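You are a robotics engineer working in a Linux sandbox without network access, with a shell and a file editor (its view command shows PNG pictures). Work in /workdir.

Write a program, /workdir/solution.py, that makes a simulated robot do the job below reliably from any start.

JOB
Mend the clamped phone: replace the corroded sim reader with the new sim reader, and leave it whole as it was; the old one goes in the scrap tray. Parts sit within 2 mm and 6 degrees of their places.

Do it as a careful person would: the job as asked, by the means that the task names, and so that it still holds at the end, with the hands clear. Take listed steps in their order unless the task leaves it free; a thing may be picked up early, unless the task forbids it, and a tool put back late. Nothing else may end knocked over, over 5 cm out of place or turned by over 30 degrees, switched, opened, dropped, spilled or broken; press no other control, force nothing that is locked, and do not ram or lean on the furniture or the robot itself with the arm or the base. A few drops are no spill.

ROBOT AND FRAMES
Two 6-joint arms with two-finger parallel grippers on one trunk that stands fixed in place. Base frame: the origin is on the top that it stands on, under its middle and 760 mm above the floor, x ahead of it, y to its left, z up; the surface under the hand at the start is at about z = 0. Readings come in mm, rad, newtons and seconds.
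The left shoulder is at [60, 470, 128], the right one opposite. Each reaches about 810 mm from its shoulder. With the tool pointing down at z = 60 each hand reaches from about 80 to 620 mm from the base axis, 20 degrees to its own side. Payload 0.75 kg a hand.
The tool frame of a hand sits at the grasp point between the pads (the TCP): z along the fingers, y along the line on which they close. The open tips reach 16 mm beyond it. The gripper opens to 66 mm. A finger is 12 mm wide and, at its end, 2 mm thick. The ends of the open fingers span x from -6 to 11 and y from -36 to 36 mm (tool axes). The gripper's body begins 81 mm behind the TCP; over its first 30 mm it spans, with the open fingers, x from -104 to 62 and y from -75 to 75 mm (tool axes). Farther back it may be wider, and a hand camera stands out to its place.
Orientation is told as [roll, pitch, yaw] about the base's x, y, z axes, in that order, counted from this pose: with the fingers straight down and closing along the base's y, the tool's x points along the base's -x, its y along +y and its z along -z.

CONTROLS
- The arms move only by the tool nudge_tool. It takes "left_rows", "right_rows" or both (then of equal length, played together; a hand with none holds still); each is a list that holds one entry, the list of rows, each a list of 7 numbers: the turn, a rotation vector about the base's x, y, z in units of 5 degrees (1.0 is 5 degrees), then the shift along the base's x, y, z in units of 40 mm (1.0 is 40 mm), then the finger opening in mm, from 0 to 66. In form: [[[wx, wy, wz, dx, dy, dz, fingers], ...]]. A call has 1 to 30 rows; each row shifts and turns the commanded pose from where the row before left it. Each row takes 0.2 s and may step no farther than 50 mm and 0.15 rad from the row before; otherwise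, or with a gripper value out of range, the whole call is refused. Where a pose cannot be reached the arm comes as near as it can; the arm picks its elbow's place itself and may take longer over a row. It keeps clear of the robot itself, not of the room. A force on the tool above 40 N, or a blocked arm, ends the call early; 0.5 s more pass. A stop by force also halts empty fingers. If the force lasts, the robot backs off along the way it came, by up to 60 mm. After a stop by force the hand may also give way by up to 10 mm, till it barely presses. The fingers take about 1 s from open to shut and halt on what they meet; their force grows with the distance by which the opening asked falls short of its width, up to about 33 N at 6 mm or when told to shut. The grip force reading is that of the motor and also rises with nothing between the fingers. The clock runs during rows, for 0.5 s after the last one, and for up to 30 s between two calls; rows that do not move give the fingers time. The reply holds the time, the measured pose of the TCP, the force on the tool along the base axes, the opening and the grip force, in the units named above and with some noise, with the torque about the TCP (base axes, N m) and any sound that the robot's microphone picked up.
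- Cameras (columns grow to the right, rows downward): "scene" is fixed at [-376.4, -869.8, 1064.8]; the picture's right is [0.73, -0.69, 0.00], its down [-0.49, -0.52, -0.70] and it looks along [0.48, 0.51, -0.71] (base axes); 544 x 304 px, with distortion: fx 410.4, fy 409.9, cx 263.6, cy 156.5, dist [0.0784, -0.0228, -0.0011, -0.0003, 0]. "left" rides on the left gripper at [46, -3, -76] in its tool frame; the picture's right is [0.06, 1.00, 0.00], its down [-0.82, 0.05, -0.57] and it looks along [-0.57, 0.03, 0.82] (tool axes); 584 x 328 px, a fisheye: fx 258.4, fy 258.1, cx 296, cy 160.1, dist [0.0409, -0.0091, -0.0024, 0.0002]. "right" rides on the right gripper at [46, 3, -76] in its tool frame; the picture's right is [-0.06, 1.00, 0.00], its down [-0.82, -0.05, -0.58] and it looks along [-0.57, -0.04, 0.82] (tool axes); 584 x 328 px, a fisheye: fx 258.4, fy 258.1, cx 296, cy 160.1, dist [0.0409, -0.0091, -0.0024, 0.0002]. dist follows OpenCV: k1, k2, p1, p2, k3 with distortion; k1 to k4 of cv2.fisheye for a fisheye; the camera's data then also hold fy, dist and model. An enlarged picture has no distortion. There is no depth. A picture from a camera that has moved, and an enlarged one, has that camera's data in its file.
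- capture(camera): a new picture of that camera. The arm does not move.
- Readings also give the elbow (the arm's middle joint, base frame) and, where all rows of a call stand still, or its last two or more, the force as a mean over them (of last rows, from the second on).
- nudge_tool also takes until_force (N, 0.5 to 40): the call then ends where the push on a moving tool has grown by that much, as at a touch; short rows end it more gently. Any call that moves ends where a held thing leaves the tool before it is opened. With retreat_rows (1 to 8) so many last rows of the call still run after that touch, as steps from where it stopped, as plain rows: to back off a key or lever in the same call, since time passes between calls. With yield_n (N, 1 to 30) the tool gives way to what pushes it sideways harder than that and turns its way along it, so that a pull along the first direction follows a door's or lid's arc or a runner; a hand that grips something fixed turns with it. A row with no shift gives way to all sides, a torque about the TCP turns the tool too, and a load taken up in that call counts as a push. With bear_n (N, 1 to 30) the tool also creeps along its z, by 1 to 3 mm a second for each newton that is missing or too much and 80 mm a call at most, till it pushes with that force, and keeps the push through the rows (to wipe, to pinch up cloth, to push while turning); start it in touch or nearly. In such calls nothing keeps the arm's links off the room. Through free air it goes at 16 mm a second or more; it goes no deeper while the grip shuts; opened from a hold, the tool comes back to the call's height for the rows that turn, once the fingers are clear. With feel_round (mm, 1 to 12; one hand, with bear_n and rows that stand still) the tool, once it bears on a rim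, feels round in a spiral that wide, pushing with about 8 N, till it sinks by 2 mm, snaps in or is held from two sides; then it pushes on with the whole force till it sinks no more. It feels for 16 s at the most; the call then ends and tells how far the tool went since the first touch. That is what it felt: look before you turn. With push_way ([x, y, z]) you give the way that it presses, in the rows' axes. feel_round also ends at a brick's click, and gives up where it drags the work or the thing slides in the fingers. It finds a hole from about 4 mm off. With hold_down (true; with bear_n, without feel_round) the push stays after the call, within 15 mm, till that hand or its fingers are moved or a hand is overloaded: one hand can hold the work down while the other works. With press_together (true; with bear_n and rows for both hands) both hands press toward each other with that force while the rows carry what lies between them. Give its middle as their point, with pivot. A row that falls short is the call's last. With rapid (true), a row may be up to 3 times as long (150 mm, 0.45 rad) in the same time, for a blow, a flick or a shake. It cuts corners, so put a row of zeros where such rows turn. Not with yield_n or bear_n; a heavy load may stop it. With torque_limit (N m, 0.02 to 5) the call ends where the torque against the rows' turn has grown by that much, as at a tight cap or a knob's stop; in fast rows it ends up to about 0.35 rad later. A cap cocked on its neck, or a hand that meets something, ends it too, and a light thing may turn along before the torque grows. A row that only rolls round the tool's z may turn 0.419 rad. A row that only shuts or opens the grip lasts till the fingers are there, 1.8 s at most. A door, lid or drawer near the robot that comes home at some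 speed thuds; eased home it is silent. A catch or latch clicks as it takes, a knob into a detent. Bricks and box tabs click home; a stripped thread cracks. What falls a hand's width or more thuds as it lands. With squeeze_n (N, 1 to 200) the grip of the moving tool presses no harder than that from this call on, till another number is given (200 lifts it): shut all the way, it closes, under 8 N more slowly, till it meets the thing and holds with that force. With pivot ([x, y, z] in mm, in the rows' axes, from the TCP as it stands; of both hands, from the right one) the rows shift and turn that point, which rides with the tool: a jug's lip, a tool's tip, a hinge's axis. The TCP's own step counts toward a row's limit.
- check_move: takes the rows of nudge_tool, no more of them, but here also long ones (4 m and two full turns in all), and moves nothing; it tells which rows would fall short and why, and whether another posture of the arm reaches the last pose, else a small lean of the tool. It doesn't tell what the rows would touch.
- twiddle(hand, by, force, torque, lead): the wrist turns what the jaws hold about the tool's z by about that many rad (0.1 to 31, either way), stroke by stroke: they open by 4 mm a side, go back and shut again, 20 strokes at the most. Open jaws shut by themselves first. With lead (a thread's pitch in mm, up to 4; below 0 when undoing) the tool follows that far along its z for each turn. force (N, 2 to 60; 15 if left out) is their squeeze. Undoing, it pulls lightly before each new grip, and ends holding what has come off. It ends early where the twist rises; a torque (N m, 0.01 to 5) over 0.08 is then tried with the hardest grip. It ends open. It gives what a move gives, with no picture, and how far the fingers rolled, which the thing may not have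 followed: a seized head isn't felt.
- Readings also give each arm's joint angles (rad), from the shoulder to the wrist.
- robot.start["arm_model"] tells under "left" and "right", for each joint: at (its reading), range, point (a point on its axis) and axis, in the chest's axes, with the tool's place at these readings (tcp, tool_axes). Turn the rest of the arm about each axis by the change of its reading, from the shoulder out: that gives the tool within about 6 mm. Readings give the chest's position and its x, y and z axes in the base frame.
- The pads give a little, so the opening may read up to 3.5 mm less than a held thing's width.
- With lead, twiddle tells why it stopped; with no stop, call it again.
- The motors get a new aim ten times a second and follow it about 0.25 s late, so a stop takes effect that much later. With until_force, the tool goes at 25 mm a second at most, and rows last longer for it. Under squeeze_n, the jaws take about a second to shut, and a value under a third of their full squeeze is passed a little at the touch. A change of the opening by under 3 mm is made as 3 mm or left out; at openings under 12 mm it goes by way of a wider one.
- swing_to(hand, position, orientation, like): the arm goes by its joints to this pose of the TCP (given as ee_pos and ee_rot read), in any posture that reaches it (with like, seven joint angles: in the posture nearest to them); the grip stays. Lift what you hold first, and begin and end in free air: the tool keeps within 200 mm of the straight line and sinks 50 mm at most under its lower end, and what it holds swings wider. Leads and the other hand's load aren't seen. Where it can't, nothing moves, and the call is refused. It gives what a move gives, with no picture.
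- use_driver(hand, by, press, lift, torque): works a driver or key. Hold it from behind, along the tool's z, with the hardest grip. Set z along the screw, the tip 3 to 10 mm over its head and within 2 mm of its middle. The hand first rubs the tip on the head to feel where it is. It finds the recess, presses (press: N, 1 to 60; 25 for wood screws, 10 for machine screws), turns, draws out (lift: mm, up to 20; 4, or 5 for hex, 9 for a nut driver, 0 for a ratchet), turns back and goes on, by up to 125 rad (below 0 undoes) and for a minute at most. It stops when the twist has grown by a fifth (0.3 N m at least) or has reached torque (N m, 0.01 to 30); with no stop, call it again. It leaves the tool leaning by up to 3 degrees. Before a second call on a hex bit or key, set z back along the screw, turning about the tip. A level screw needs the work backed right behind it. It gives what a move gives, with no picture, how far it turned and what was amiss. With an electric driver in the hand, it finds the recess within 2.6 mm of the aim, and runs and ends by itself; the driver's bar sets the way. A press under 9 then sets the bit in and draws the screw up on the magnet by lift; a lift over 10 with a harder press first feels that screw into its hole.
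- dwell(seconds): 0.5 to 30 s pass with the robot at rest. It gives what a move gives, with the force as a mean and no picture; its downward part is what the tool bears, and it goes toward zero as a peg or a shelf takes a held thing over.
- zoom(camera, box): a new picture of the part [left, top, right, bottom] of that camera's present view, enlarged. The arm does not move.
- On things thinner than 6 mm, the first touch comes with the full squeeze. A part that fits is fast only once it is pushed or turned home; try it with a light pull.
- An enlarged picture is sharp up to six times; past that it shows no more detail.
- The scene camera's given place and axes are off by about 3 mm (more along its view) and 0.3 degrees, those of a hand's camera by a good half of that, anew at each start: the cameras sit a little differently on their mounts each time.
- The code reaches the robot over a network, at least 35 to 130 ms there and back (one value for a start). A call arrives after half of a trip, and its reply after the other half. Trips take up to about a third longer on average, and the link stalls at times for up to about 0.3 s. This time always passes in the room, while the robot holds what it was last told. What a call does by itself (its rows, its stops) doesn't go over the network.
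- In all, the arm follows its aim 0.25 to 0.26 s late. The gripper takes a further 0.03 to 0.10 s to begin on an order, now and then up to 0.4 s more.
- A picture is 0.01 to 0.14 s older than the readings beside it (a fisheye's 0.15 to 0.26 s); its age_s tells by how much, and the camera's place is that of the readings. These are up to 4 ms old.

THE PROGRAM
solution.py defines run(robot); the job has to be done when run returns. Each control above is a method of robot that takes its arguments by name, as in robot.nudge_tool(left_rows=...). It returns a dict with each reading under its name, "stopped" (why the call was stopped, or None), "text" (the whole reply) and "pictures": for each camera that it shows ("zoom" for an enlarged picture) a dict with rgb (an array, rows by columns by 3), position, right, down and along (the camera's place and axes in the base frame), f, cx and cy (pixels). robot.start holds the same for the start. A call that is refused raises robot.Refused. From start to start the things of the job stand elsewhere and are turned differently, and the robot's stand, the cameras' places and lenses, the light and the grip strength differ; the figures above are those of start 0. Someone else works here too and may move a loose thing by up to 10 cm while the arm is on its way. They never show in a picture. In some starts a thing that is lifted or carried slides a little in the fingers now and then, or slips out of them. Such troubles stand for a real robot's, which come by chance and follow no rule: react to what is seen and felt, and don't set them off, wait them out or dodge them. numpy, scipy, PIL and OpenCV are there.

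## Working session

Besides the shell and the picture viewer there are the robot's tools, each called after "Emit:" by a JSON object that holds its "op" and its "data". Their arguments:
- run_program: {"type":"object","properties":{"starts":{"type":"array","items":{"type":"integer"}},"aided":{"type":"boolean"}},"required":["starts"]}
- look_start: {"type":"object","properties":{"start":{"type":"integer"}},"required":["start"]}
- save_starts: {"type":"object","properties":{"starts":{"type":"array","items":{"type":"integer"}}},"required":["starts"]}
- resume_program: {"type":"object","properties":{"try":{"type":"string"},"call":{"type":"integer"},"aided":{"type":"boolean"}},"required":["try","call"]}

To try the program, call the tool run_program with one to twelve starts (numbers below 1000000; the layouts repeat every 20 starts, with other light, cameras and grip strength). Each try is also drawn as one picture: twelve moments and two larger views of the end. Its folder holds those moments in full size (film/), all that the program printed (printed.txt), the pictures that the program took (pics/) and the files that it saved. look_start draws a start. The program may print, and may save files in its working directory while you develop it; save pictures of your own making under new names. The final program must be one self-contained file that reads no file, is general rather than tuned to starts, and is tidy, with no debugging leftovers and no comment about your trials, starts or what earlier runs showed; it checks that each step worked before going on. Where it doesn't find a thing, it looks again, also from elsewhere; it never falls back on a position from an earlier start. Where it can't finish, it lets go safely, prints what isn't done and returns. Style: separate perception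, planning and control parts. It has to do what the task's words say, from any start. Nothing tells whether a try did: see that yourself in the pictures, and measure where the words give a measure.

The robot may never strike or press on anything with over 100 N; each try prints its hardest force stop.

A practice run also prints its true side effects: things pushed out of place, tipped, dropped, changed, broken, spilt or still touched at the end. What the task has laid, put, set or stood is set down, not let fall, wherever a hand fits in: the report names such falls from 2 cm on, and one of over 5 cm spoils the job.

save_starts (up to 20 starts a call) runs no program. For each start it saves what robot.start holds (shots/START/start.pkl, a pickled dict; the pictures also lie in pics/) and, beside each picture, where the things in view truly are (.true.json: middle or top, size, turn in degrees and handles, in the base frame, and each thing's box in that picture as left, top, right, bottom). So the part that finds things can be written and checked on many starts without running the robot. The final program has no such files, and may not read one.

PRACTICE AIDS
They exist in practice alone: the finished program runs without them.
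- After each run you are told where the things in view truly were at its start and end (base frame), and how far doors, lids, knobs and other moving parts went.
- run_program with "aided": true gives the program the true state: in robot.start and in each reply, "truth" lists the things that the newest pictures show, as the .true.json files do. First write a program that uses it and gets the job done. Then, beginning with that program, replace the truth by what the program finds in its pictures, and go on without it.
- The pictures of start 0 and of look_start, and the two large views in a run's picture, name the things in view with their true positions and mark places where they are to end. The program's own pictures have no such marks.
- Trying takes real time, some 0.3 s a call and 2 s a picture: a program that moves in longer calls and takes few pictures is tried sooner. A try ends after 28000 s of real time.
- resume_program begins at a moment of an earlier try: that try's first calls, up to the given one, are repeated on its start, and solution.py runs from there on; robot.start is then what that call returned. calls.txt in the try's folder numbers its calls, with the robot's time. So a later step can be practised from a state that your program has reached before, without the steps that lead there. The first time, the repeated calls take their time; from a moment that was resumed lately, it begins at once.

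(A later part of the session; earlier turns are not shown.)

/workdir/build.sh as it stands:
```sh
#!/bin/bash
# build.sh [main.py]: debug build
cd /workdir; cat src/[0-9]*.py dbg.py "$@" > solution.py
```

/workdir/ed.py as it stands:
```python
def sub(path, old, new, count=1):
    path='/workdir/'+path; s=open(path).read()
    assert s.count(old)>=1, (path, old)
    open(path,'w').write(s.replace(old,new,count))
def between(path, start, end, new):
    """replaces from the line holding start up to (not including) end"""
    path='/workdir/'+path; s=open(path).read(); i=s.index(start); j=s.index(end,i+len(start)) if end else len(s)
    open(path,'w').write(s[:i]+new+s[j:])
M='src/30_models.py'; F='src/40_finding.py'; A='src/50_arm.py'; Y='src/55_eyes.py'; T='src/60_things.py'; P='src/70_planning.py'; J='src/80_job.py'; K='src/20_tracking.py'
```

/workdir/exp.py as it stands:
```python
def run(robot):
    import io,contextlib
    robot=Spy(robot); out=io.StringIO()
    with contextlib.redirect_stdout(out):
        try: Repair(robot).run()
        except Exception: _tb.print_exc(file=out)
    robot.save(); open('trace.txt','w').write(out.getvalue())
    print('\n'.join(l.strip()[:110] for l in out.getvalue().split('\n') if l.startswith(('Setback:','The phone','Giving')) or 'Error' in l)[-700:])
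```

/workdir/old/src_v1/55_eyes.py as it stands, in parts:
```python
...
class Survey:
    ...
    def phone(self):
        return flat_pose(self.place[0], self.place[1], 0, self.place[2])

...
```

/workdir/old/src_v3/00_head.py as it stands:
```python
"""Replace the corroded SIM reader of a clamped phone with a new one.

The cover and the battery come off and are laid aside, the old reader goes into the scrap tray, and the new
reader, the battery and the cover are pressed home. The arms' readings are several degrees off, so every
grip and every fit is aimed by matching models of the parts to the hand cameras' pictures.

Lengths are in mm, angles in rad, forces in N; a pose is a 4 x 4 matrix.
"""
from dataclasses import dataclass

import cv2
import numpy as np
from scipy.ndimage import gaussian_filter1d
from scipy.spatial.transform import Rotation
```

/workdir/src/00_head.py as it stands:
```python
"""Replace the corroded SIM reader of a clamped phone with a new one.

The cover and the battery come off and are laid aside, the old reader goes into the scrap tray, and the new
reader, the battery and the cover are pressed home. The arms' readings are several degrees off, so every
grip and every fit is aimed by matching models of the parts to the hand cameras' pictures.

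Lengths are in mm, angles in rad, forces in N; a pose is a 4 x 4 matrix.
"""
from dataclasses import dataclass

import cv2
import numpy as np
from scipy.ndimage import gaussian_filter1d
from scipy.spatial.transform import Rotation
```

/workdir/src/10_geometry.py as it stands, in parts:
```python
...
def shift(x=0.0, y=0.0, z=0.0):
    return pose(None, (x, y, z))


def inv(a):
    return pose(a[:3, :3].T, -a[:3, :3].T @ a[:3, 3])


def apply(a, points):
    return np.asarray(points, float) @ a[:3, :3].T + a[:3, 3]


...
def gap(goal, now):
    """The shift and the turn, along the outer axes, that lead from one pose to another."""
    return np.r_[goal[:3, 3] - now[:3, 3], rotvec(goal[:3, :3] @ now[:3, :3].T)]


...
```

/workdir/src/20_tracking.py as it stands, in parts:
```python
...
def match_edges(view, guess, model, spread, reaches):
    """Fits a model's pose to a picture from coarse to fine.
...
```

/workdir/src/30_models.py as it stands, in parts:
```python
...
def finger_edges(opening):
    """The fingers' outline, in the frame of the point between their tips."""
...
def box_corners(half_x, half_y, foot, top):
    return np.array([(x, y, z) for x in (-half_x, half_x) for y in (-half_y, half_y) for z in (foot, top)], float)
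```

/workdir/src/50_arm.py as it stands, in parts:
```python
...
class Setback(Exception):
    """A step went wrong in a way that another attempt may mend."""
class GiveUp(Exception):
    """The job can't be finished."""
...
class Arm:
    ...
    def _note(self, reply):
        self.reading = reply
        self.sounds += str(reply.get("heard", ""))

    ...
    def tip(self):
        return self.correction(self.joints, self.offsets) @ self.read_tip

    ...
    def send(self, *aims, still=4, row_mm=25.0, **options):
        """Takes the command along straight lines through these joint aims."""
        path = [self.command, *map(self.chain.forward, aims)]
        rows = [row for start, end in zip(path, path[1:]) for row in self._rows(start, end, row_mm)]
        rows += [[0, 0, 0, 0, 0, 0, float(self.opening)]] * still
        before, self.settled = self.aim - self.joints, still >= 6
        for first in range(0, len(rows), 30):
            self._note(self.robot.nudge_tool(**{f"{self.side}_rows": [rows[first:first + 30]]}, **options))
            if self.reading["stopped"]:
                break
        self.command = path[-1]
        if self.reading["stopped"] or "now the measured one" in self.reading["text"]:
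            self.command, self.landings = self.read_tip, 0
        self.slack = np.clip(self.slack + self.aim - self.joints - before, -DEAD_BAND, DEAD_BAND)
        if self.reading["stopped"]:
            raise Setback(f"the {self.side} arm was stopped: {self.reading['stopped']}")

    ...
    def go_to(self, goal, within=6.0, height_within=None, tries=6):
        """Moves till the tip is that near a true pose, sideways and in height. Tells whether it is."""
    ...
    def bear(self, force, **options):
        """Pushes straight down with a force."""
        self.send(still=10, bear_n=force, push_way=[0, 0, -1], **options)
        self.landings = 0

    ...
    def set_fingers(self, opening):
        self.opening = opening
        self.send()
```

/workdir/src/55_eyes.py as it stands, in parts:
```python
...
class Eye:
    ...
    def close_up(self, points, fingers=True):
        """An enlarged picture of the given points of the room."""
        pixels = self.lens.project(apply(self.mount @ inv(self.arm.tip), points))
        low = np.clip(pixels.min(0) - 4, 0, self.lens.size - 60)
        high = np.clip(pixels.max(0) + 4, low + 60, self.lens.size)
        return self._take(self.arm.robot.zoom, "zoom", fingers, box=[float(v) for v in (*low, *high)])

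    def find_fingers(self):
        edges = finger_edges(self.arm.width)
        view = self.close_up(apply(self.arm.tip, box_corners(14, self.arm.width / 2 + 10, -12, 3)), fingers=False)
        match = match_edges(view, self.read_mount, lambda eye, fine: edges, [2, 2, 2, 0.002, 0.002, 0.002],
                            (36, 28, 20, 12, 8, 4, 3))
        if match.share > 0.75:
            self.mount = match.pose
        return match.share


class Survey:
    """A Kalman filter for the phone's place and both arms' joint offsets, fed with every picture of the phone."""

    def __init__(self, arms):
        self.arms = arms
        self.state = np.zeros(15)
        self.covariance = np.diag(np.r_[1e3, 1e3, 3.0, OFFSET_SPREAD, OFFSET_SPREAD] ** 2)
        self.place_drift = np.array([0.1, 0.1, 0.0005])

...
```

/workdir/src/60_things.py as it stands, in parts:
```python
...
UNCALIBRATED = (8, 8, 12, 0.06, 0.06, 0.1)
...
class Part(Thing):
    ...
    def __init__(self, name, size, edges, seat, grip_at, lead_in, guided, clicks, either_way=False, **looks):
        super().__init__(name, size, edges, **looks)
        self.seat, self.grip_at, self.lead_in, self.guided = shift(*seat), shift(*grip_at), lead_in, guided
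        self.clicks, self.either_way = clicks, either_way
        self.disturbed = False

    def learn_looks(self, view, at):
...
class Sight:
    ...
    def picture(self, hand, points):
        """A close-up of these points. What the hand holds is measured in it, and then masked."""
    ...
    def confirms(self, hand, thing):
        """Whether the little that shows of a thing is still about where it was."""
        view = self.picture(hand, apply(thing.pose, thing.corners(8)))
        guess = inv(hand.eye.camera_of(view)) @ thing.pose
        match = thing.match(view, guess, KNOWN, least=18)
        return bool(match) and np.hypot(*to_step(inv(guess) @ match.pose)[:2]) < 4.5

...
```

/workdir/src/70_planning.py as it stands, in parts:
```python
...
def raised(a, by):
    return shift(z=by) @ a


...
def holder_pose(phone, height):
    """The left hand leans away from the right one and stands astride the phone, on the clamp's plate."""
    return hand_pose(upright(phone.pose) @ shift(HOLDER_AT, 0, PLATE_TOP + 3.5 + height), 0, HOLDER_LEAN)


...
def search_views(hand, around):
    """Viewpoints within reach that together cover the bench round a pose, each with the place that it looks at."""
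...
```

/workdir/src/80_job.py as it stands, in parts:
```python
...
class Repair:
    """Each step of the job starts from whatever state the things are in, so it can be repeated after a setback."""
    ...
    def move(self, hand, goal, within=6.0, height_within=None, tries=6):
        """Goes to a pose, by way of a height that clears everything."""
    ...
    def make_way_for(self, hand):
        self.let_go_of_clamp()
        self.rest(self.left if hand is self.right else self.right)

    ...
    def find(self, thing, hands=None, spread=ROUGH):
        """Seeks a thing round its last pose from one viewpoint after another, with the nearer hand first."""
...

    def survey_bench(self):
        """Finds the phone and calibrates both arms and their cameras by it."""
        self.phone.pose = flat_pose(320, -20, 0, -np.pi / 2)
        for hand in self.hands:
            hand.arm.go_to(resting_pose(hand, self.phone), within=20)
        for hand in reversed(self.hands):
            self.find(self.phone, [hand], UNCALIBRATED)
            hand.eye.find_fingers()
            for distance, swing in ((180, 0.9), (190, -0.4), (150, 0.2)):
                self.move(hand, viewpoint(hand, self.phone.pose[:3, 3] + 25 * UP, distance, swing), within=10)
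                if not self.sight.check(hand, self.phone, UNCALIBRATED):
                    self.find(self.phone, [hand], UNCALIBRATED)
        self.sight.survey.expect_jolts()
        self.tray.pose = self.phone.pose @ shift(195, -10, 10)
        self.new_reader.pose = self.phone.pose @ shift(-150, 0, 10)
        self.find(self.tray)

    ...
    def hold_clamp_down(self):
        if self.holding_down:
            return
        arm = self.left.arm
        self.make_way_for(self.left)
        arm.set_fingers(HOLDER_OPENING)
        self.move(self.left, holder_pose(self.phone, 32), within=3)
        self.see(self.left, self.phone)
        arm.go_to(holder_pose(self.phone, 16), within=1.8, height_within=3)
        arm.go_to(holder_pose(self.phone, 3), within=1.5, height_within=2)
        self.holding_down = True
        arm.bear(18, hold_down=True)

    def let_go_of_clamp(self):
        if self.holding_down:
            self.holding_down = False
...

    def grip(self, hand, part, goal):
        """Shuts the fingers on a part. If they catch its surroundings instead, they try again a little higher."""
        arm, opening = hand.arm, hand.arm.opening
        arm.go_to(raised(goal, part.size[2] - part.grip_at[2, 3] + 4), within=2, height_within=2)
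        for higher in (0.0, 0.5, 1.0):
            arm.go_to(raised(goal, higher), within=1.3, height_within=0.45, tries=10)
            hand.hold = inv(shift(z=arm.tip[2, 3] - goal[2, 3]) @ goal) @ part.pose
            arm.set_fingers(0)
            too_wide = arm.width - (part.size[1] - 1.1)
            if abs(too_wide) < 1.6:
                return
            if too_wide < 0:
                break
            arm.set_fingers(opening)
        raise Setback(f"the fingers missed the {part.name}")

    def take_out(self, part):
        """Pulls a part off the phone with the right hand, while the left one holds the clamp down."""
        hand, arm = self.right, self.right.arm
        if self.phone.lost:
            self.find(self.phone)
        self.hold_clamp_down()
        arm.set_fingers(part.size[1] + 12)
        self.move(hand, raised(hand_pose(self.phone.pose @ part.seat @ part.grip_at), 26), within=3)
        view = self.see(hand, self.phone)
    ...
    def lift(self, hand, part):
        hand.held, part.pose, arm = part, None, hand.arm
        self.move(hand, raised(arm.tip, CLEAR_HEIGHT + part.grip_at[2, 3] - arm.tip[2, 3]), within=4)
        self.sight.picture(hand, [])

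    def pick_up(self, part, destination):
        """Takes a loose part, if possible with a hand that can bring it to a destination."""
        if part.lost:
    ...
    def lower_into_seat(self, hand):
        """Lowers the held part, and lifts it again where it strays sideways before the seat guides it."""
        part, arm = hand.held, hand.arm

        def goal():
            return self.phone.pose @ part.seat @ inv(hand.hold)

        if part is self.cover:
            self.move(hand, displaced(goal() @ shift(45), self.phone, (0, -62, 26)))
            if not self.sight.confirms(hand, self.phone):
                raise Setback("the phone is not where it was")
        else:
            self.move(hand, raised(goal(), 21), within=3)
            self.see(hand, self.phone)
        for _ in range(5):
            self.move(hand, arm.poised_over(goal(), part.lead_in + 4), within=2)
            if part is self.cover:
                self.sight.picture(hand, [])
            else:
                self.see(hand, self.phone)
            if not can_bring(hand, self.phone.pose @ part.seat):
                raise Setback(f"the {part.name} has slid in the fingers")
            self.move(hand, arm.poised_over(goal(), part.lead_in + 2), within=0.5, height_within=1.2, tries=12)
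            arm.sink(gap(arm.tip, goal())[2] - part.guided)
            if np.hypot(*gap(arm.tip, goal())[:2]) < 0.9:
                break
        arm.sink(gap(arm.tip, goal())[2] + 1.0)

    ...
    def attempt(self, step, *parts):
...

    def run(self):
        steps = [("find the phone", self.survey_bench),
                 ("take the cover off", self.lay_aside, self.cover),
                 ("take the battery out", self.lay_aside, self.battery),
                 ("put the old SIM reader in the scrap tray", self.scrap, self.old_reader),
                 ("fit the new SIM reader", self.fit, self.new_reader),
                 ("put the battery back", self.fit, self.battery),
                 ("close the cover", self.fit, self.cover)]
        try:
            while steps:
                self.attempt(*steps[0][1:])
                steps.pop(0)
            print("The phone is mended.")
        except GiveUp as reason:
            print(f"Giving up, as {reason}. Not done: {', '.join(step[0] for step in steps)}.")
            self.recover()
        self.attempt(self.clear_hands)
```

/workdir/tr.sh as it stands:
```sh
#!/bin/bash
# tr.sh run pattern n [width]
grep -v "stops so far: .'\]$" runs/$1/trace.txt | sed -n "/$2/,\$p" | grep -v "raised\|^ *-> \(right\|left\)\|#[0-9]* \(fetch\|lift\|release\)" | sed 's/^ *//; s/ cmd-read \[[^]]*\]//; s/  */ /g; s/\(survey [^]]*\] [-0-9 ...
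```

```bash
cd /workdir && cp -r src old/src_v4
python3 - <<'E'
from ed import *
between(Y,"    def find_fingers(self):","class Survey:",'''    def find_fingers(self):
        """Measures where the finger tips are, as the camera's given place is some mm off. Tells whether it did."""
        edges = finger_edges(self.arm.width)
        view = self.close_up(apply(self.arm.tip, box_corners(14, self.arm.width / 2 + 10, -12, 3)), fingers=False)
        matches = [match_edges(view, self.read_mount @ shift(*by), lambda eye, fine: edges,
                               (3, 3, 3, 0.002, 0.002, 0.002), (16, 12, 8, 4, 3))
                   for by in product((-3, 0, 3), repeat=3)]
        match = max(matches, key=lambda match: match.worth)
        clear = match.share > 0.85 and match.agreeing > 0.8 * len(edges)
        if clear:
            self.mount = match.pose
        return clear


''')
sub('src/00_head.py',"from dataclasses import dataclass\n","from dataclasses import dataclass\nfrom itertools import product\n")
sub(J,'''    def survey_bench(self):''','''    def find_fingers(self, hand):
        """Lets a hand's camera seek the finger tips against one background after another."""
        self.make_way_for(hand)
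        for goal, _ in search_views(hand, self.phone.pose):
            self.move(hand, goal, within=15)
            if hand.eye.find_fingers():
                return
        raise GiveUp(f"the {hand.arm.side} finger tips were not seen")

    def survey_bench(self):''')
sub(J,'''            self.find(self.phone, [hand], UNCALIBRATED)
            hand.eye.find_fingers()
''','''            self.find_fingers(hand)
            self.find(self.phone, [hand], UNCALIBRATED)
''')
sub(J,'''        arm.bear(18, hold_down=True)
''','''        arm.bear(18, hold_down=True)
        if abs(gap(arm.tip, holder_pose(self.phone, 0))[2]) > 6:
            raise Setback("the left hand does not stand on the clamp")
''')
sub(J,'''            if not self.sight.confirms(hand, self.phone):
                raise''','''            if not self.sight.confirms(hand, self.phone):
                self.phone.lost = True
                raise''')
between(J,"    def grip(self, hand, part, goal):","    def take_out",'''    def grip(self, hand, part, goal):
        """Shuts the fingers on a part, the lower the more often they have failed to get it. If they catch its
        surroundings instead, they try again a little higher."""
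        arm, opening, lower = hand.arm, hand.arm.opening, min(0.5 * part.failed_grips, 1.5)
        part.failed_grips += 1
        arm.go_to(raised(goal, part.size[2] - part.grip_at[2, 3] + 4), within=2, height_within=2)
        for higher in np.arange(-lower, 1.1, 0.5):
            arm.go_to(raised(goal, higher), within=1.3, height_within=0.45, tries=10)
            hand.hold = inv(shift(z=arm.tip[2, 3] - goal[2, 3]) @ goal) @ part.pose
            arm.set_fingers(0)
            too_wide = arm.width - (part.size[1] - 1.1)
            if abs(too_wide) < 1.6:
                return
            if too_wide < 0:
                break
            arm.set_fingers(opening)
        raise Setback(f"the fingers missed the {part.name}")

''')
sub(J,'''        self.sight.picture(hand, [])

    def pick_up''','''        self.sight.picture(hand, [])
        part.failed_grips = 0

    def pick_up''')
sub(T,"        self.disturbed = False\n","        self.disturbed, self.failed_grips = False, 0\n")
between(J,"        try:\n            while steps:",None,'''        steps.append(("take the hands clear", self.clear_hands))
        try:
            while steps:
                self.attempt(*steps[0][1:])
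                steps.pop(0)
            print("The phone is mended.")
        except GiveUp as reason:
            print(f"Giving up, as {reason}. Not done: {', '.join(step[0] for step in steps)}.")
            self.leave_safely()
''')
sub(J,'''    def run(self):''','''    def leave_safely(self):
        """Sets down what the hands hold and takes them clear, as far as that still works."""
        try:
            self.attempt(self.recover)
            self.attempt(self.clear_hands)
        except GiveUp as reason:
            print(f"The hands are not clear, as {reason}.")

    def run(self):''')
sub(A,'''            self._note(self.robot.nudge_tool(**{f"{self.side}_rows": [rows[first:first + 30]]}, **options))
''','''            try:
                self._note(self.robot.nudge_tool(**{f"{self.side}_rows": [rows[first:first + 30]]}, **options))
            except self.robot.Refused as refusal:
                raise Setback(f"a move of the {self.side} arm was refused: {refusal}")
''')
open('src/90_run.py','w').write('''

def run(robot):
    Repair(robot).run()
''')
E
./build.sh exp.py; python3 -c "import solution"; grep -n "find_fingers" dbg.py
```

```text
70:@_patch(Eye, 'find_fingers')
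```

Emit:
{"op": "run_program", "data": {"starts": [1,24,25,26,27,28]}}

```text
start 1: the program ran to its end; ended at 1440 s after 677 calls; force stops 0; side effects: none; picture: runs/031_start1/film.png
truly, at the start (base frame, mm): clamped keypad phone middle [343.0, 10.0, 19.0], turned -90.0 degrees; new sim reader middle [345.0, 170.0, 18.0], turned -90.0 degrees; battery cover middle [343.0, 10.0, 32.0], turned -90.0 degrees; scrap tray top [323.0, -189.0, 17.0], turned -90.0 degrees; scrap tray middle [323.0, -189.0, 21.0], turned -90.0 degrees; spare part pad middle [345.0, 170.0, 10.0], turned -90.0 degrees; right mouse button middle [430.0, -263.0, 37.0], slid to -0.0 (shut 0.0, open 1.0); computer mouse middle [405.0, -277.0, 32.0], turned 4.0 degrees; magnet pin middle [472.0, 97.0, 16.0], turned -86.0 degrees; silicone work mat middle [450.0, 100.0, 4.0], turned -90.0 degrees; glue remover middle [504.0, -174.0, 28.0], turned 9.0 degrees; opening card middle [430.0, -34.0, 4.0], turned -20.0 degrees; tweezer leg middle [463.0, 24.0, 7.0], turned to -0.0 degrees (shut 0.0, open 5.0); precision screwdriver middle [490.0, -108.0, 12.0], turned -4.0 degrees; toothbrush middle [496.0, -91.0, 12.0], turned -4.0 degrees; tweezers middle [459.0, 17.0, 7.0], turned -159.0 degrees
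truly, at the end (base frame, mm): clamped keypad phone middle [346.0, 14.0, 19.0], turned -90.0 degrees; battery cover middle [346.0, 16.0, 36.0], turned -90.0 degrees; corroded sim reader middle [321.0, -190.0, 19.0], turned -90.0 degrees; scrap tray top [323.0, -188.0, 17.0], turned -90.0 degrees; scrap tray middle [323.0, -188.0, 21.0], turned -90.0 degrees; computer mouse middle [405.0, -277.0, 32.0], turned 4.0 degrees; scroll wheel middle [429.0, -276.0, 41.0], turned to 0.0 degrees (shut 0.0, open 360.0); right mouse button middle [430.0, -263.0, 37.0], slid to -0.0 (shut 0.0, open 1.0); spare part pad middle [346.0, 172.0, 10.0], turned -90.0 degrees; left mouse button middle [432.0, -289.0, 37.0], slid to -0.0 (shut 0.0, open 1.0); hot air hose middle [403.0, 359.0, 27.0]; glue remover middle [504.0, -174.0, 28.0], turned 9.0 degrees; mouse pad middle [498.0, -304.0, 14.0], turned -89.0 degrees; precision screwdriver middle [491.0, -106.0, 12.0], turned -4.0 degrees; magnet pin middle [473.0, 99.0, 16.0], turned -86.0 degrees; wide tooth comb middle [458.0, 388.0, 4.0], turned -33.0 degrees
truly, parts that move: right mouse button slides from 0 (shut) to 1 (open) mm: -0 at the start, -0 to -0 on the way, -0 at the end; tweezer leg turns from 0 (shut) to 5 (open) degrees: -0 at the start, -0 to -0 on the way, -0 at the end; scroll wheel turns from 0 (shut) to 360 (open) degrees: 0 at the start, 0 to 0 on the way, 0 at the end; remover speed button slides from 0 (shut) to 1 (open) mm: -0 at the start, -0 to -0 on the way, -0 at the end; remover power button slides from 0 (shut) to 1 (open) mm: -0 at the start, -0 to -0 on the way, -0 at the end; left mouse button slides from 0 (shut) to 1 (open) mm: -0 at the start, -0 to -0 on the way, -0 at the end
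Setback: the battery does not go home.
Setback: the cover is not in its seat.
Setback: the cover is not in its seat.
Setback: the cover is not in its seat.
Setback: the cover is not in its seat.
Setback: the cover is not in its seat.
Setback: the cover is not in its seat.
Setback: the cover is not in its seat.
Setback: the cover is not in its seat.
Giving up, as it went wrong too often. Not done: close the cover, take the hands clear.

start 24: the program ran to its end; ended at 1835 s after 820 calls; force stops 0; side effects: none; picture: runs/031_start24/film.png
truly, at the start (base frame, mm): clamped keypad phone middle [343.0, 10.0, 19.0], turned -90.0 degrees; new sim reader middle [345.0, 170.0, 18.0], turned -90.0 degrees; battery cover middle [343.0, 10.0, 32.0], turned -90.0 degrees; scrap tray top [330.0, -188.0, 17.0], turned -90.0 degrees; scrap tray middle [330.0, -188.0, 21.0], turned -90.0 degrees; spare part pad middle [345.0, 170.0, 10.0], turned -90.0 degrees; right mouse button middle [430.0, -263.0, 37.0], slid to -0.0 (shut 0.0, open 1.0); computer mouse middle [405.0, -277.0, 32.0], turned 4.0 degrees; left mouse button middle [432.0, -289.0, 37.0], slid to -0.0 (shut 0.0, open 1.0); magnet pin middle [472.0, 97.0, 16.0], turned -86.0 degrees; opening card middle [430.0, -34.0, 4.0], turned -20.0 degrees; glue remover middle [504.0, -174.0, 28.0], turned 9.0 degrees; silicone work mat middle [450.0, 100.0, 4.0], turned -90.0 degrees; precision screwdriver middle [490.0, -108.0, 12.0], turned -4.0 degrees; toothbrush middle [496.0, -91.0, 12.0], turned -4.0 degrees; magnet pin middle [511.0, 125.0, 16.0], turned -86.0 degrees
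truly, at the end (base frame, mm): clamped keypad phone middle [346.0, 15.0, 19.0], turned -90.0 degrees; new sim reader middle [346.0, 8.0, 28.0], turned -90.0 degrees; battery cover middle [346.0, 15.0, 32.0], turned -90.0 degrees; corroded sim reader middle [329.0, -188.0, 19.0], turned -90.0 degrees; scrap tray top [330.0, -188.0, 17.0], turned -90.0 degrees; scrap tray middle [330.0, -188.0, 21.0], turned -90.0 degrees; spare part pad middle [346.0, 173.0, 10.0], turned -90.0 degrees; computer mouse middle [405.0, -277.0, 32.0], turned 4.0 degrees; scroll wheel middle [429.0, -276.0, 41.0], turned to 0.0 degrees (shut 0.0, open 360.0); right mouse button middle [430.0, -263.0, 37.0], slid to -0.0 (shut 0.0, open 1.0); hot air hose middle [403.0, 359.0, 27.0]; left mouse button middle [432.0, -289.0, 37.0], slid to -0.0 (shut 0.0, open 1.0); glue remover middle [504.0, -174.0, 28.0], turned 9.0 degrees; wide tooth comb middle [458.0, 388.0, 5.0], turned -33.0 degrees; magnet pin middle [473.0, 100.0, 16.0], turned -86.0 degrees; mouse pad middle [498.0, -304.0, 14.0], turned -89.0 degrees
truly, parts that move: right mouse button slides from 0 (shut) to 1 (open) mm: -0 at the start, -0 to -0 on the way, -0 at the end; left mouse button slides from 0 (shut) to 1 (open) mm: -0 at the start, -0 to -0 on the way, -0 at the end; tweezer leg turns from 0 (shut) to 5 (open) degrees: -0 at the start, -0 to -0 on the way, -0 at the end; remover speed button slides from 0 (shut) to 1 (open) mm: -0 at the start, -0 to -0 on the way, -0 at the end; remover power button slides from 0 (shut) to 1 (open) mm: -0 at the start, -0 to -0 on the way, -0 at the end; scroll wheel turns from 0 (shut) to 360 (open) degrees: 0 at the start, 0 to 0 on the way, 0 at the end
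Setback: the battery does not go home.
Setback: the battery is not in its seat.
Setback: the cover is not in its seat.
Setback: the cover is not in its seat.
Setback: the cover is not in its seat.
Setback: the cover is not in its seat.
Setback: the cover is not in its seat.
Setback: the cover is not in its seat.
Setback: the cover is not in its seat.
The phone is mended.

start 25: the program ran to its end; ended at 670 s after 299 calls; force stops 0; side effects: none; picture: runs/031_start25/film.png
truly, at the start (base frame, mm): clamped keypad phone middle [343.0, -90.0, 19.0], turned -90.0 degrees; new sim reader middle [345.0, 70.0, 18.0], turned -90.0 degrees; battery cover middle [343.0, -90.0, 32.0], turned -90.0 degrees; scrap tray top [330.0, -288.0, 17.0], turned -90.0 degrees; spare part pad middle [345.0, 70.0, 10.0], turned -90.0 degrees; magnet pin middle [472.0, -3.0, 16.0], turned -86.0 degrees; silicone work mat middle [450.0, 0.0, 4.0], turned -90.0 degrees; magnet pin middle [511.0, 25.0, 16.0], turned -86.0 degrees; tweezer leg middle [463.0, -76.0, 7.0], turned to -0.0 degrees (shut 0.0, open 5.0); phone mainboard middle [511.0, -2.0, 16.0], turned -86.0 degrees; magnet pin middle [509.0, -29.0, 16.0], turned -86.0 degrees; tweezers middle [459.0, -83.0, 7.0], turned -159.0 degrees; opening card middle [430.0, -134.0, 4.0], turned -20.0 degrees; magnet pin middle [538.0, -27.0, 16.0], turned -86.0 degrees; board holder plate middle [536.0, -7.0, 9.0], turned -105.0 degrees; magnet pin middle [549.0, 9.0, 16.0], turned -86.0 degrees
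truly, at the end (base frame, mm): clamped keypad phone middle [344.0, -89.0, 19.0], turned -90.0 degrees; new sim reader middle [344.0, -96.0, 28.0], turned -90.0 degrees; battery cover middle [344.0, -89.0, 32.0], turned -90.0 degrees; corroded sim reader middle [331.0, -289.0, 19.0], turned -90.0 degrees; scrap tray top [332.0, -287.0, 17.0], turned -90.0 degrees; scrap tray middle [332.0, -287.0, 21.0], turned -90.0 degrees; computer mouse middle [405.0, -377.0, 32.0], turned 4.0 degrees; spare part pad middle [346.0, 71.0, 10.0], turned -90.0 degrees; scroll wheel middle [429.0, -376.0, 41.0], turned to 0.0 degrees (shut 0.0, open 360.0); right mouse button middle [430.0, -363.0, 37.0], slid to -0.0 (shut 0.0, open 1.0); left mouse button middle [432.0, -389.0, 37.0], slid to -0.0 (shut 0.0, open 1.0); hot air hose middle [402.0, 259.0, 27.0]; glue remover middle [504.0, -274.0, 28.0], turned 9.0 degrees; mouse pad middle [498.0, -404.0, 14.0], turned -89.0 degrees; magnet pin middle [473.0, -2.0, 16.0], turned -86.0 degrees; wide tooth comb middle [458.0, 287.0, 4.0], turned -33.0 degrees
truly, parts that move: tweezer leg turns from 0 (shut) to 5 (open) degrees: -0 at the start, -0 to -0 on the way, -0 at the end; right mouse button slides from 0 (shut) to 1 (open) mm: -0 at the start, -0 to -0 on the way, -0 at the end; scroll wheel turns from 0 (shut) to 360 (open) degrees: 0 at the start, 0 to 0 on the way, 0 at the end; left mouse button slides from 0 (shut) to 1 (open) mm: -0 at the start, -0 to -0 on the way, -0 at the end; remover speed button slides from 0 (shut) to 1 (open) mm: -0 at the start, -0 to -0 on the way, -0 at the end
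The phone is mended.

start 26: the program ran to its end; ended at 654 s after 288 calls; force stops 0; side effects: none; picture: runs/031_start26/film.png
truly, at the start (base frame, mm): clamped keypad phone middle [343.0, 10.0, 19.0], turned -90.0 degrees; new sim reader middle [345.0, 170.0, 18.0], turned -90.0 degrees; battery cover middle [343.0, 10.0, 32.0], turned -90.0 degrees; scrap tray top [319.0, -191.0, 17.0], turned -89.0 degrees; spare part pad middle [345.0, 170.0, 10.0], turned -90.0 degrees; scrap tray middle [319.0, -191.0, 21.0], turned -89.0 degrees; opening card middle [430.0, -34.0, 4.0], turned -20.0 degrees; magnet pin middle [472.0, 97.0, 16.0], turned -86.0 degrees; hot air hose middle [403.0, 359.0, 27.0]; magnet pin middle [511.0, 125.0, 16.0], turned -86.0 degrees; silicone work mat middle [450.0, 100.0, 4.0], turned -90.0 degrees; toothbrush middle [496.0, -91.0, 12.0], turned -4.0 degrees; right mouse button middle [430.0, -263.0, 37.0], slid to -0.0 (shut 0.0, open 1.0); precision screwdriver middle [490.0, -108.0, 12.0], turned -4.0 degrees; glue remover middle [504.0, -174.0, 28.0], turned 9.0 degrees; phone mainboard middle [511.0, 98.0, 16.0], turned -86.0 degrees
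truly, at the end (base frame, mm): clamped keypad phone middle [345.0, 10.0, 19.0], turned -90.0 degrees; new sim reader middle [345.0, 3.0, 28.0], turned -90.0 degrees; battery cover middle [345.0, 10.0, 32.0], turned -90.0 degrees; corroded sim reader middle [316.0, -194.0, 19.0], turned -90.0 degrees; scrap tray top [319.0, -191.0, 17.0], turned -89.0 degrees; scrap tray middle [319.0, -191.0, 21.0], turned -89.0 degrees; computer mouse middle [405.0, -277.0, 32.0], turned 4.0 degrees; spare part pad middle [346.0, 170.0, 10.0], turned -90.0 degrees; scroll wheel middle [429.0, -276.0, 41.0], turned to 0.0 degrees (shut 0.0, open 360.0); right mouse button middle [430.0, -263.0, 37.0], slid to -0.0 (shut 0.0, open 1.0); left mouse button middle [432.0, -289.0, 37.0], slid to -0.0 (shut 0.0, open 1.0); hot air hose middle [403.0, 359.0, 27.0]; glue remover middle [504.0, -174.0, 28.0], turned 9.0 degrees; mouse pad middle [498.0, -304.0, 14.0], turned -89.0 degrees; wide tooth comb middle [458.0, 387.0, 4.0], turned -33.0 degrees; magnet pin middle [473.0, 97.0, 16.0], turned -86.0 degrees
truly, parts that move: right mouse button slides from 0 (shut) to 1 (open) mm: -0 at the start, -0 to -0 on the way, -0 at the end; scroll wheel turns from 0 (shut) to 360 (open) degrees: 0 at the start, 0 to 0 on the way, 0 at the end; left mouse button slides from 0 (shut) to 1 (open) mm: -0 at the start, -0 to -0 on the way, -0 at the end; tweezer leg turns from 0 (shut) to 5 (open) degrees: -0 at the start, -0 to -0 on the way, -0 at the end; remover speed button slides from 0 (shut) to 1 (open) mm: -0 at the start, -0 to -0 on the way, -0 at the end; remover power button slides from 0 (shut) to 1 (open) mm: -0 at the start, -0 to -0 on the way, -0 at the end
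The phone is mended.

start 27: the program ran to its end; ended at 2100 s after 880 calls; force stops 0; side effects: none; picture: runs/031_start27/film.png
truly, at the start (base frame, mm): clamped keypad phone middle [343.0, 10.0, 19.0], turned -90.0 degrees; new sim reader middle [345.0, 170.0, 18.0], turned -90.0 degrees; battery cover middle [343.0, 10.0, 32.0], turned -90.0 degrees; scrap tray top [335.0, -189.0, 17.0], turned -98.0 degrees; scrap tray middle [335.0, -189.0, 21.0], turned -98.0 degrees; spare part pad middle [345.0, 170.0, 10.0], turned -90.0 degrees; right mouse button middle [430.0, -263.0, 37.0], slid to -0.0 (shut 0.0, open 1.0); magnet pin middle [472.0, 97.0, 16.0], turned -86.0 degrees; scroll wheel middle [429.0, -276.0, 41.0], turned to 0.0 degrees (shut 0.0, open 360.0); computer mouse middle [405.0, -277.0, 32.0], turned 4.0 degrees; silicone work mat middle [450.0, 100.0, 4.0], turned -90.0 degrees; left mouse button middle [432.0, -289.0, 37.0], slid to -0.0 (shut 0.0, open 1.0); opening card middle [430.0, -34.0, 4.0], turned -20.0 degrees; glue remover middle [504.0, -174.0, 28.0], turned 9.0 degrees; tweezer leg middle [463.0, 24.0, 7.0], turned to -0.0 degrees (shut 0.0, open 5.0); toothbrush middle [496.0, -91.0, 12.0], turned -4.0 degrees
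truly, at the end (base frame, mm): clamped keypad phone middle [345.0, 12.0, 19.0], turned -90.0 degrees; battery cover middle [345.0, 14.0, 36.0], turned -90.0 degrees; corroded sim reader middle [334.0, -188.0, 19.0], turned -90.0 degrees; scrap tray top [336.0, -188.0, 17.0], turned -98.0 degrees; scrap tray middle [336.0, -188.0, 21.0], turned -98.0 degrees; computer mouse middle [405.0, -277.0, 32.0], turned 4.0 degrees; scroll wheel middle [429.0, -276.0, 41.0], turned to 0.0 degrees (shut 0.0, open 360.0); right mouse button middle [430.0, -263.0, 37.0], slid to -0.0 (shut 0.0, open 1.0); spare part pad middle [346.0, 171.0, 10.0], turned -90.0 degrees; left mouse button middle [432.0, -289.0, 37.0], slid to -0.0 (shut 0.0, open 1.0); hot air hose middle [403.0, 359.0, 27.0]; glue remover middle [504.0, -174.0, 28.0], turned 9.0 degrees; mouse pad middle [498.0, -304.0, 14.0], turned -89.0 degrees; precision screwdriver middle [491.0, -108.0, 12.0], turned -4.0 degrees; magnet pin middle [473.0, 98.0, 16.0], turned -86.0 degrees; wide tooth comb middle [458.0, 387.0, 4.0], turned -33.0 degrees
truly, parts that move: right mouse button slides from 0 (shut) to 1 (open) mm: -0 at the start, -0 to -0 on the way, -0 at the end; scroll wheel turns from 0 (shut) to 360 (open) degrees: 0 at the start, 0 to 0 on the way, 0 at the end; left mouse button slides from 0 (shut) to 1 (open) mm: -0 at the start, -0 to -0 on the way, -0 at the end; tweezer leg turns from 0 (shut) to 5 (open) degrees: -0 at the start, -0 to -0 on the way, -0 at the end; remover speed button slides from 0 (shut) to 1 (open) mm: -0 at the start, -0 to -0 on the way, -0 at the end; remover power button slides from 0 (shut) to 1 (open) mm: -0 at the start, -0 to -0 on the way, -0 at the end
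Setback: the new SIM reader is not in its seat.
Setback: the right arm was stopped: stopped in row 11 (right hand): the held thing left the tool; the commande
Setback: the battery is not where it was.
Setback: the battery does not go home.
Setback: the cover is not in its seat.
Setback: the cover is not in its seat.
Setback: the cover is not in its seat.
Setback: the cover is not in its seat.
Setback: the cover is not in its seat.
Setback: the cover is not in its seat.
Setback: the cover is not in its seat.
Setback: the cover is not in its seat.
Giving up, as it went wrong too often. Not done: close the cover, take the hands clear.

start 28: the program ran to its end; ended at 552 s after 263 calls; force stops 0; side effects: none; picture: runs/031_start28/film.png
truly, at the start (base frame, mm): clamped keypad phone middle [343.0, 10.0, 19.0], turned -90.0 degrees; new sim reader middle [345.0, 170.0, 18.0], turned -90.0 degrees; battery cover middle [343.0, 10.0, 32.0], turned -90.0 degrees; scrap tray top [319.0, -191.0, 17.0], turned -89.0 degrees; scrap tray middle [319.0, -191.0, 21.0], turned -89.0 degrees; spare part pad middle [345.0, 170.0, 10.0], turned -90.0 degrees; magnet pin middle [472.0, 97.0, 16.0], turned -86.0 degrees; silicone work mat middle [450.0, 100.0, 4.0], turned -90.0 degrees; right mouse button middle [430.0, -263.0, 37.0], slid to -0.0 (shut 0.0, open 1.0); opening card middle [430.0, -34.0, 4.0], turned -20.0 degrees; computer mouse middle [405.0, -277.0, 32.0], turned 4.0 degrees; tweezer leg middle [463.0, 24.0, 7.0], turned to -0.0 degrees (shut 0.0, open 5.0); tweezers middle [459.0, 17.0, 7.0], turned -159.0 degrees; glue remover middle [504.0, -174.0, 28.0], turned 9.0 degrees; toothbrush middle [496.0, -91.0, 12.0], turned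 -4.0 degrees; magnet pin middle [509.0, 71.0, 16.0], turned -86.0 degrees
truly, at the end (base frame, mm): clamped keypad phone middle [344.0, 10.0, 19.0], turned -90.0 degrees; battery cover middle [344.0, 10.0, 32.0], turned -90.0 degrees; corroded sim reader middle [321.0, -191.0, 19.0], turned -90.0 degrees; scrap tray top [321.0, -190.0, 17.0], turned -89.0 degrees; scrap tray middle [321.0, -190.0, 21.0], turned -89.0 degrees; computer mouse middle [405.0, -277.0, 32.0], turned 4.0 degrees; scroll wheel middle [429.0, -276.0, 41.0], turned to 0.0 degrees (shut 0.0, open 360.0); right mouse button middle [430.0, -263.0, 37.0], slid to -0.0 (shut 0.0, open 1.0); spare part pad middle [346.0, 170.0, 10.0], turned -90.0 degrees; left mouse button middle [432.0, -289.0, 37.0], slid to -0.0 (shut 0.0, open 1.0); hot air hose middle [403.0, 359.0, 27.0]; glue remover middle [504.0, -174.0, 28.0], turned 9.0 degrees; mouse pad middle [498.0, -304.0, 14.0], turned -89.0 degrees; wide tooth comb middle [458.0, 387.0, 4.0], turned -33.0 degrees; precision screwdriver middle [491.0, -108.0, 12.0], turned -4.0 degrees; magnet pin middle [473.0, 97.0, 16.0], turned -86.0 degrees
truly, parts that move: right mouse button slides from 0 (shut) to 1 (open) mm: -0 at the start, -0 to -0 on the way, -0 at the end; tweezer leg turns from 0 (shut) to 5 (open) degrees: -0 at the start, -0 to -0 on the way, -0 at the end; left mouse button slides from 0 (shut) to 1 (open) mm: -0 at the start, -0 to -0 on the way, -0 at the end; scroll wheel turns from 0 (shut) to 360 (open) degrees: 0 at the start, 0 to 0 on the way, 0 at the end
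The phone is mended.
```

```bash
cd /workdir
./tr.sh 031_start1 "fit battery" 130 140
```

```text
#169 fit battery
#169 pick_up battery <347.2 -4.9 30.1 yaw -90.2 tilt 0.3>
send right [ 290.14 -234.59 186.88] F [ 0.7 0.5 -0.4] w 47.8 L 0.6 
m049 battery 86 1.0 [0.34 1.79 0.05 | 0.5 -0.5 0.2]
#174 grip right battery <248.7 -6.6 2.6 yaw -90.3 tilt 0.0>
go right ok 1 steps <248.7 -6.6 2.6 yaw -90.3 tilt 0.0> [-0.77 0.43 -0.22 | -0.0 0.0 -0.2] [-2.8 -6. 0.8]
send right [248.45 -6.36 2.23] F [-0.8 -1.2 4. ] w 34.8 L -0.2 
m050 battery 70 0.95 [1.31 0.03 0.23 | 0.1 0.1 -0.0]
tip in part [-1.31 -0.01 1.74] [-0.78 -0.17 0.05]
#180 lower_into_seat right
m051 battery 74 1.0 [0.00 0.07 -0.15 | -0.3 -0.2 -0.0]
tip in part [-1.31 -0.08 1.9 ] [-0.51 0.01 0.05]
m052 phone 86 1.0 [0.90 0.22 0.15 | 0.2 -0.1 -0.0]
survey [347.3 1.46] -90.18 <347.3 1.4 0.2 yaw -90.2 tilt 0.1>
m053 battery 74 1.0 [-0.05 -0.03 0.02 | -0.2 -0.2 -0.0]
tip in part [-1.25 -0.06 1.88] [-0.31 0.23 0.08]
m054 phone 64 0.84 [-0.37 0.07 -0.21 | 0.1 0.0 0.0]
survey [347.37 1.77] -90.14 <347.4 1.8 -0.0 yaw -90.1 tilt 0.0>
go right ok 1 steps <347.4 -4.0 39.8 yaw -90.0 tilt 0.8> [0.43 -0.01 0.20 | 0.0 -0.2 0.1] [ -7.1 -11. -1.5]
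sink 5.81 went [-0.30 -0.46 -4.43 | -0.5 0.3 0.0] to [347.5 -4.44 35.55] F [-5.5 -8.7 1.5]
sink 4.79 went [0.18 0.23 -0.27 | -0.2 0.2 -0.0] to [347.67 -4.21 35.28] F [ -9.4 -14.1 4.2]
send right [347.88 -4.04 34.55] F [-0.1 -0.8 19.4] w 34.8 L -0.6 16
send right [347.98 -4.11 34.68] F [-5.7 -9.5 5.8] w 34.8 L -0.4 2
send right [348.28 -3.48 31.87] F [ 0. -0.2 2.6] w 44.8 L -1.1 
m055 phone 104 1.0 [0.16 0.23 0.46 | -0.0 -0.1 -0.1]
survey [347.66 1.67] -90.22 <347.7 1.7 0.2 yaw -90.2 tilt 0.1>
m056 battery 86 1.0 [-0.75 0.68 2.71 | 0.5 1.3 0.0]
m057 battery 86 1.0 [-0.73 0.32 0.08 | 0.3 1.3 -0.0]
seat error battery [-0.75 0.68 2.71 | 0.5 1.3 0.0]
#195 press_home right battery
send right [348.43 -1.68 61.95] F [ 9.4 16.4 0.7] w 0.0 L -0.4 
go right ok 2 steps <347.7 -5.4 41.0 yaw -90.2 tilt 0.1> [-0.02 0.15 -1.26 | -0.3 0.2 -0.2] [ -7.1 -12.1 -1.3]
send right [348.17 -4.48 38.78] F [-3.7 -6.4 23.7] w 0.0 L -0.1 22
send right [348.3 -4.5 38.94] F [-6.6 -8.7 6.3] w 0.0 L 0.5 2
go right FAILED 6 steps <347.7 -5.4 41.0 yaw -90.2 tilt 0.1> [0.62 -0.38 -2.27 | -0.0 0.1 0.1] [-3.4 -3.9 1.7]
send right [348.72 -4.51 37.29] F [-5.8 -8.2 29.2] w 0.0 L 0.1 28
send right [348.75 -4.48 37.58] F [-4.9 -8.1 7.1] w 0.0 L -0.2 2
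go right FAILED 6 steps <347.7 -5.4 41.0 yaw -90.2 tilt 0.1> [0.44 -0.52 -1.99 | -0.1 0.2 -0.3] [-1.6 -2.3 0.6]
send right [348.44 -4.95 37.1 ] F [-6. -9.4 33. ] w 0.0 L -1.1 30
send right [348.48 -5.09 37.42] F [-6.7 -9.8 6.8] w 0.0 L -0.2 2
send right [348.45 -5.91 59.11] F [ 6.5 10.9 -1.8] w 47.6 L -0.7 
Setback: the battery does not go home.
#219 recover
#219 fit battery
#219 pick_up battery <347.7 -5.4 30.2 yaw -90.2 tilt 0.1>
send right [348.44 -6. 59.51] F [ 2.6 5.8 -2. ] w 47.6 L 0.2 
m058 battery 86 1.0 [-1.46 0.45 -1.91 | 2.9 -1.3 0.2]
#222 grip right battery <348.8 -3.1 33.2 yaw -90.0 tilt 0.0>
go right ok 3 steps <348.8 -3.1 33.2 yaw -90.0 tilt 0.0> [-0.54 0.31 -0.34 | -0.0 0.1 -0.2] [ -7.3 -10.2 -0.9]
send right [348.49 -2.73 33.36] F [ -8.6 -12.4 -0.5] w 34.9 L 0.1 
m059 battery 71 0.95 [1.43 0.30 -0.15 | 1.6 0.1 0.1]
tip in part [-1.43 -0.13 2. ] [-4.86 0.02 -0.1 ]
#230 lower_into_seat right
m060 battery 74 1.0 [-0.03 0.05 -0.13 | -0.2 0.0 0.0]
tip in part [-1.39 -0.19 2.13] [-4.65 0.01 -0.12]
m061 phone 91 1.0 [-1.55 0.38 -0.48 | 0.0 0.1 0.1]
survey [348.03 3.13] -90.17 <348.0 3.2 -0.1 yaw -90.2 tilt 0.1>
m062 battery 73 1.0 [0.11 -0.00 0.18 | -0.1 -0.2 -0.0]
tip in part [-1.5 -0.19 1.95] [-4.51 0.17 -0.11]
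m063 phone 64 0.84 [-0.24 -0.17 -0.18 | 0.0 0.0 0.0]
survey [347.82 3.42] -90.13 <347.8 3.4 -0.2 yaw -90.1 tilt 0.0>
go right ok 1 steps <347.7 -2.1 39.7 yaw -90.2 tilt 4.2> [-0.04 -0.03 -0.23 | -0.2 0.2 0.1] [ -7.8 -12.3 -1.7]
sink 5.38 went [1.45 0.11 -3.45 | -0.2 0.1 -0.0] to [349.08 -2.02 36.02] F [ -8.9 -13.1 -0.1]
m064 battery 73 0.99 [0.00 0.00 0.01 | -0.1 0.2 -0.0]
tip in part [-1.51 -0.2 1.94] [-4.46 0.01 -0.09]
m065 phone 63 0.84 [0.07 0.02 -0.01 | 0.0 0.1 0.0]
survey [347.77 3.37] -90.13 <347.8 3.3 -0.1 yaw -90.1 tilt 0.1>
go right ok 1 steps <347.6 -2.2 39.8 yaw -90.2 tilt 4.1> [0.37 -0.10 1.10 | 0.1 -0.1 -0.3] [-2.9 -4.3 0.8]
sink 6.71 went [-0.16 -0.68 -6.19 | -0.5 0.2 0.0] to [347.81 -2.98 34.66] F [ -7.9 -11.1 0.8]
sink 3.92 went [0.02 0.34 -0.27 | -0.2 0.3 0.1] to [347.82 -2.64 34.39] F [-6.4 -9.4 6.5]
send right [347.79 -2.18 32.84] F [-1.8 -3.1 18. ] w 34.8 L 0.0 16
send right [347.74 -2.13 32.87] F [ -8.4 -13.4 4.3] w 34.8 L 0.1 2
send right [348.31 -2.49 30.02] F [-3.9 -5.2 2.1] w 44.8 L 0.2 
m066 phone 105 1.0 [0.07 0.19 0.59 | -0.1 -0.1 -0.1]
survey [348.02 3.28] -90.19 <348.0 3.3 0.3 yaw -90.2 tilt 0.1>
m067 battery 86 1.0 [-0.60 0.52 0.97 | 1.3 1.3 0.1]
m068 battery 86 1.0 [-0.44 0.63 0.21 | 1.2 1.1 -0.4]
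seat error battery [-0.60 0.52 0.97 | 1.3 1.3 0.1]
#248 press_home right battery
send right [347.79 -1.19 60. ] F [ 2. 2.3 -2.7] w 0.0 L 0.1 
go right ok 2 steps <348.1 -3.8 41.0 yaw -90.2 tilt 0.1> [0.84 0.57 0.41 | 0.0 -0.1 -0.1] [-2.7 -3.6 1.2]
send right [349.37 -1.95 36.11] F [-2.4 -3.2 24.4] w 0.0 L 0.2 22
send right [349.42 -2. 36.39] F [-4.3 -6.2 6.6] w 0.0 L 0.5 2
send right [347.37 -3.25 62.16] F [ 3.6 4.5 -2.3] w 48.2 L 0.1 
m069 phone 110 1.0 [-0.43 0.25 -0.57 | 0.1 0.1 0.0]
survey [348.31 3.71] -90.13 <348.3 3.7 -0.2 yaw -90.1 tilt 0.0>
m070 battery 86 1.0 [-0.28 0.42 0.49 | 0.6 -0.2 -0.0]
m071 battery 86 1.0 [-0.09 0.12 -0.91 | -0.6 -1.4 -0.0]
seat error battery [-0.28 0.42 0.49 | 0.6 -0.2 -0.0]
#258 fit cover
#258 look_before_covering
m072 phone 179 0.86 [-0.24 -0.13 0.34 | -0.5 -0.4 0.1]
survey [348.63 4.44] -90.04 <348.6 4.4 0.2 yaw -90.0 tilt 0.5>
#260 pick_up cover <348.7 4.5 24.3 yaw -90.0 tilt 0.5>
send right [348.42 -2.01 54.42] F [ -8.6 -13.5 -2. ] w 59.3 L -0.1 
m073 cover 149 1.0 [0.29 1.30 -0.25 | 0.2 -1.0 0.1]
#266 grip right cover <246.7 -127.6 4.0 yaw -90.0 tilt 0.0>
go right ok 1 steps <246.7 -127.6 4.0 yaw -90.0 tilt 0.0> [0.54 0.96 0.14 | -0.0 -0.0 -0.2] [-3.4 -7. -0.1]
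send right [ 247.66 -126.51 3.34] F [-0.9 -0.5 2.6] w 46.9 L 0.0 
m074 cover 138 1.0 [2.11 0.03 -2.98 | -0.2 -0.9 -0.1]
tip in part [ 4.04 -0.03 8.03] [-0.01 1.18 0.1 ]
#272 lower_into_seat right
m075 cover 147 0.94 [0.11 0.06 0.05 | 0.1 -0.0 -0.0]
tip in part [ 3.94 -0.08 7.97] [-0.07 1.23 0.12]
m076 phone 35 0.88 [-0.82 -0.76 0.22 | 0.0 0.1 0.0]
m077 cover 138 1.0 [-0.12 -0.07 -0.05 | -0.1 0.1 0.0]
tip in part [ 4.05 -0.03 8.03] [-0. 1.13 0.08]
go right ok 1 steps <348.9 0.8 46.4 yaw -89.9 tilt 1.9> [-0.10 0.12 0.13 | -0.0 0.0 -0.1] [-4.8 -8.1 -0.8]
sink 8.16 went [0.14 0.13 -5.20 | -0.5 0.3 0.1] to [348.94 1.01 41.34] F [-2.9 -3.9 6.4]
sink 9.96 went [-0.37 1.64 -4.51 | -0.2 0.2 -0.1] to [348.57 2.65 36.83] F [ -7.6 -11.8 10.1]
send right [348.58 2.71 36.21] F [-2.8 -2.9 18.3] w 46.9 L 0.4 16
send right [348.57 2.64 36.44] F [ -8. -11.9 3.8] w 46.9 L 1.0 2
send right [349.63 1.4 31.99] F [-6.9 -9.5 0.2] w 56.9 L 0.2 
m078 phone 71 1.0 [-0.06 -0.01 -0.13 | 0.2 0.4 -0.1]
survey [348.56 4.49] -90.13 <348.5 4.4 0.0 yaw -90.1 tilt 0.2>
m079 cover 151 1.0 [-1.47 0.11 4.31 | 0.4 -4.1 -0.1]
m080 cover 151 1.0 [0.80 0.20 0.05 | 0.5 -4.0 -0.2]
seat error cover [-1.47 0.11 4.31 | 0.4 -4.1 -0.1]
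Setback: the cover is not in its seat.
#289 recover
#289 fit cover
#289 look_before_covering
#289 lay_aside cover
#289 pick_up cover <233.3 -120.3 0.0 yaw -90.1 tilt 0.0>
send right [349.85 2.94 60.87] F [10.8 15.8 0.4] w 59.9 L 0.3 
m081 cover 151 1.0 [-0.47 0.15 -0.18 | 0.0 -0.0 0.0]
#292 grip right cover <348.9 0.3 33.2 yaw -90.2 tilt 0.0>
go right ok 2 steps <348.9 0.3 33.2 yaw -90.2 tilt 0.0> [0.44 0.65 -0.41 | -0.2 -0.0 0.1] [ -8.7 -12.5 -1.1]
send right [348.75 1.28 32.73] F [ -8.1 -12.5 -0.6] w 46.9 L -0.2 
m082 cover 136 0.99 [1.88 0.02 0.08 | -0.3 0.3 -0.2]
```

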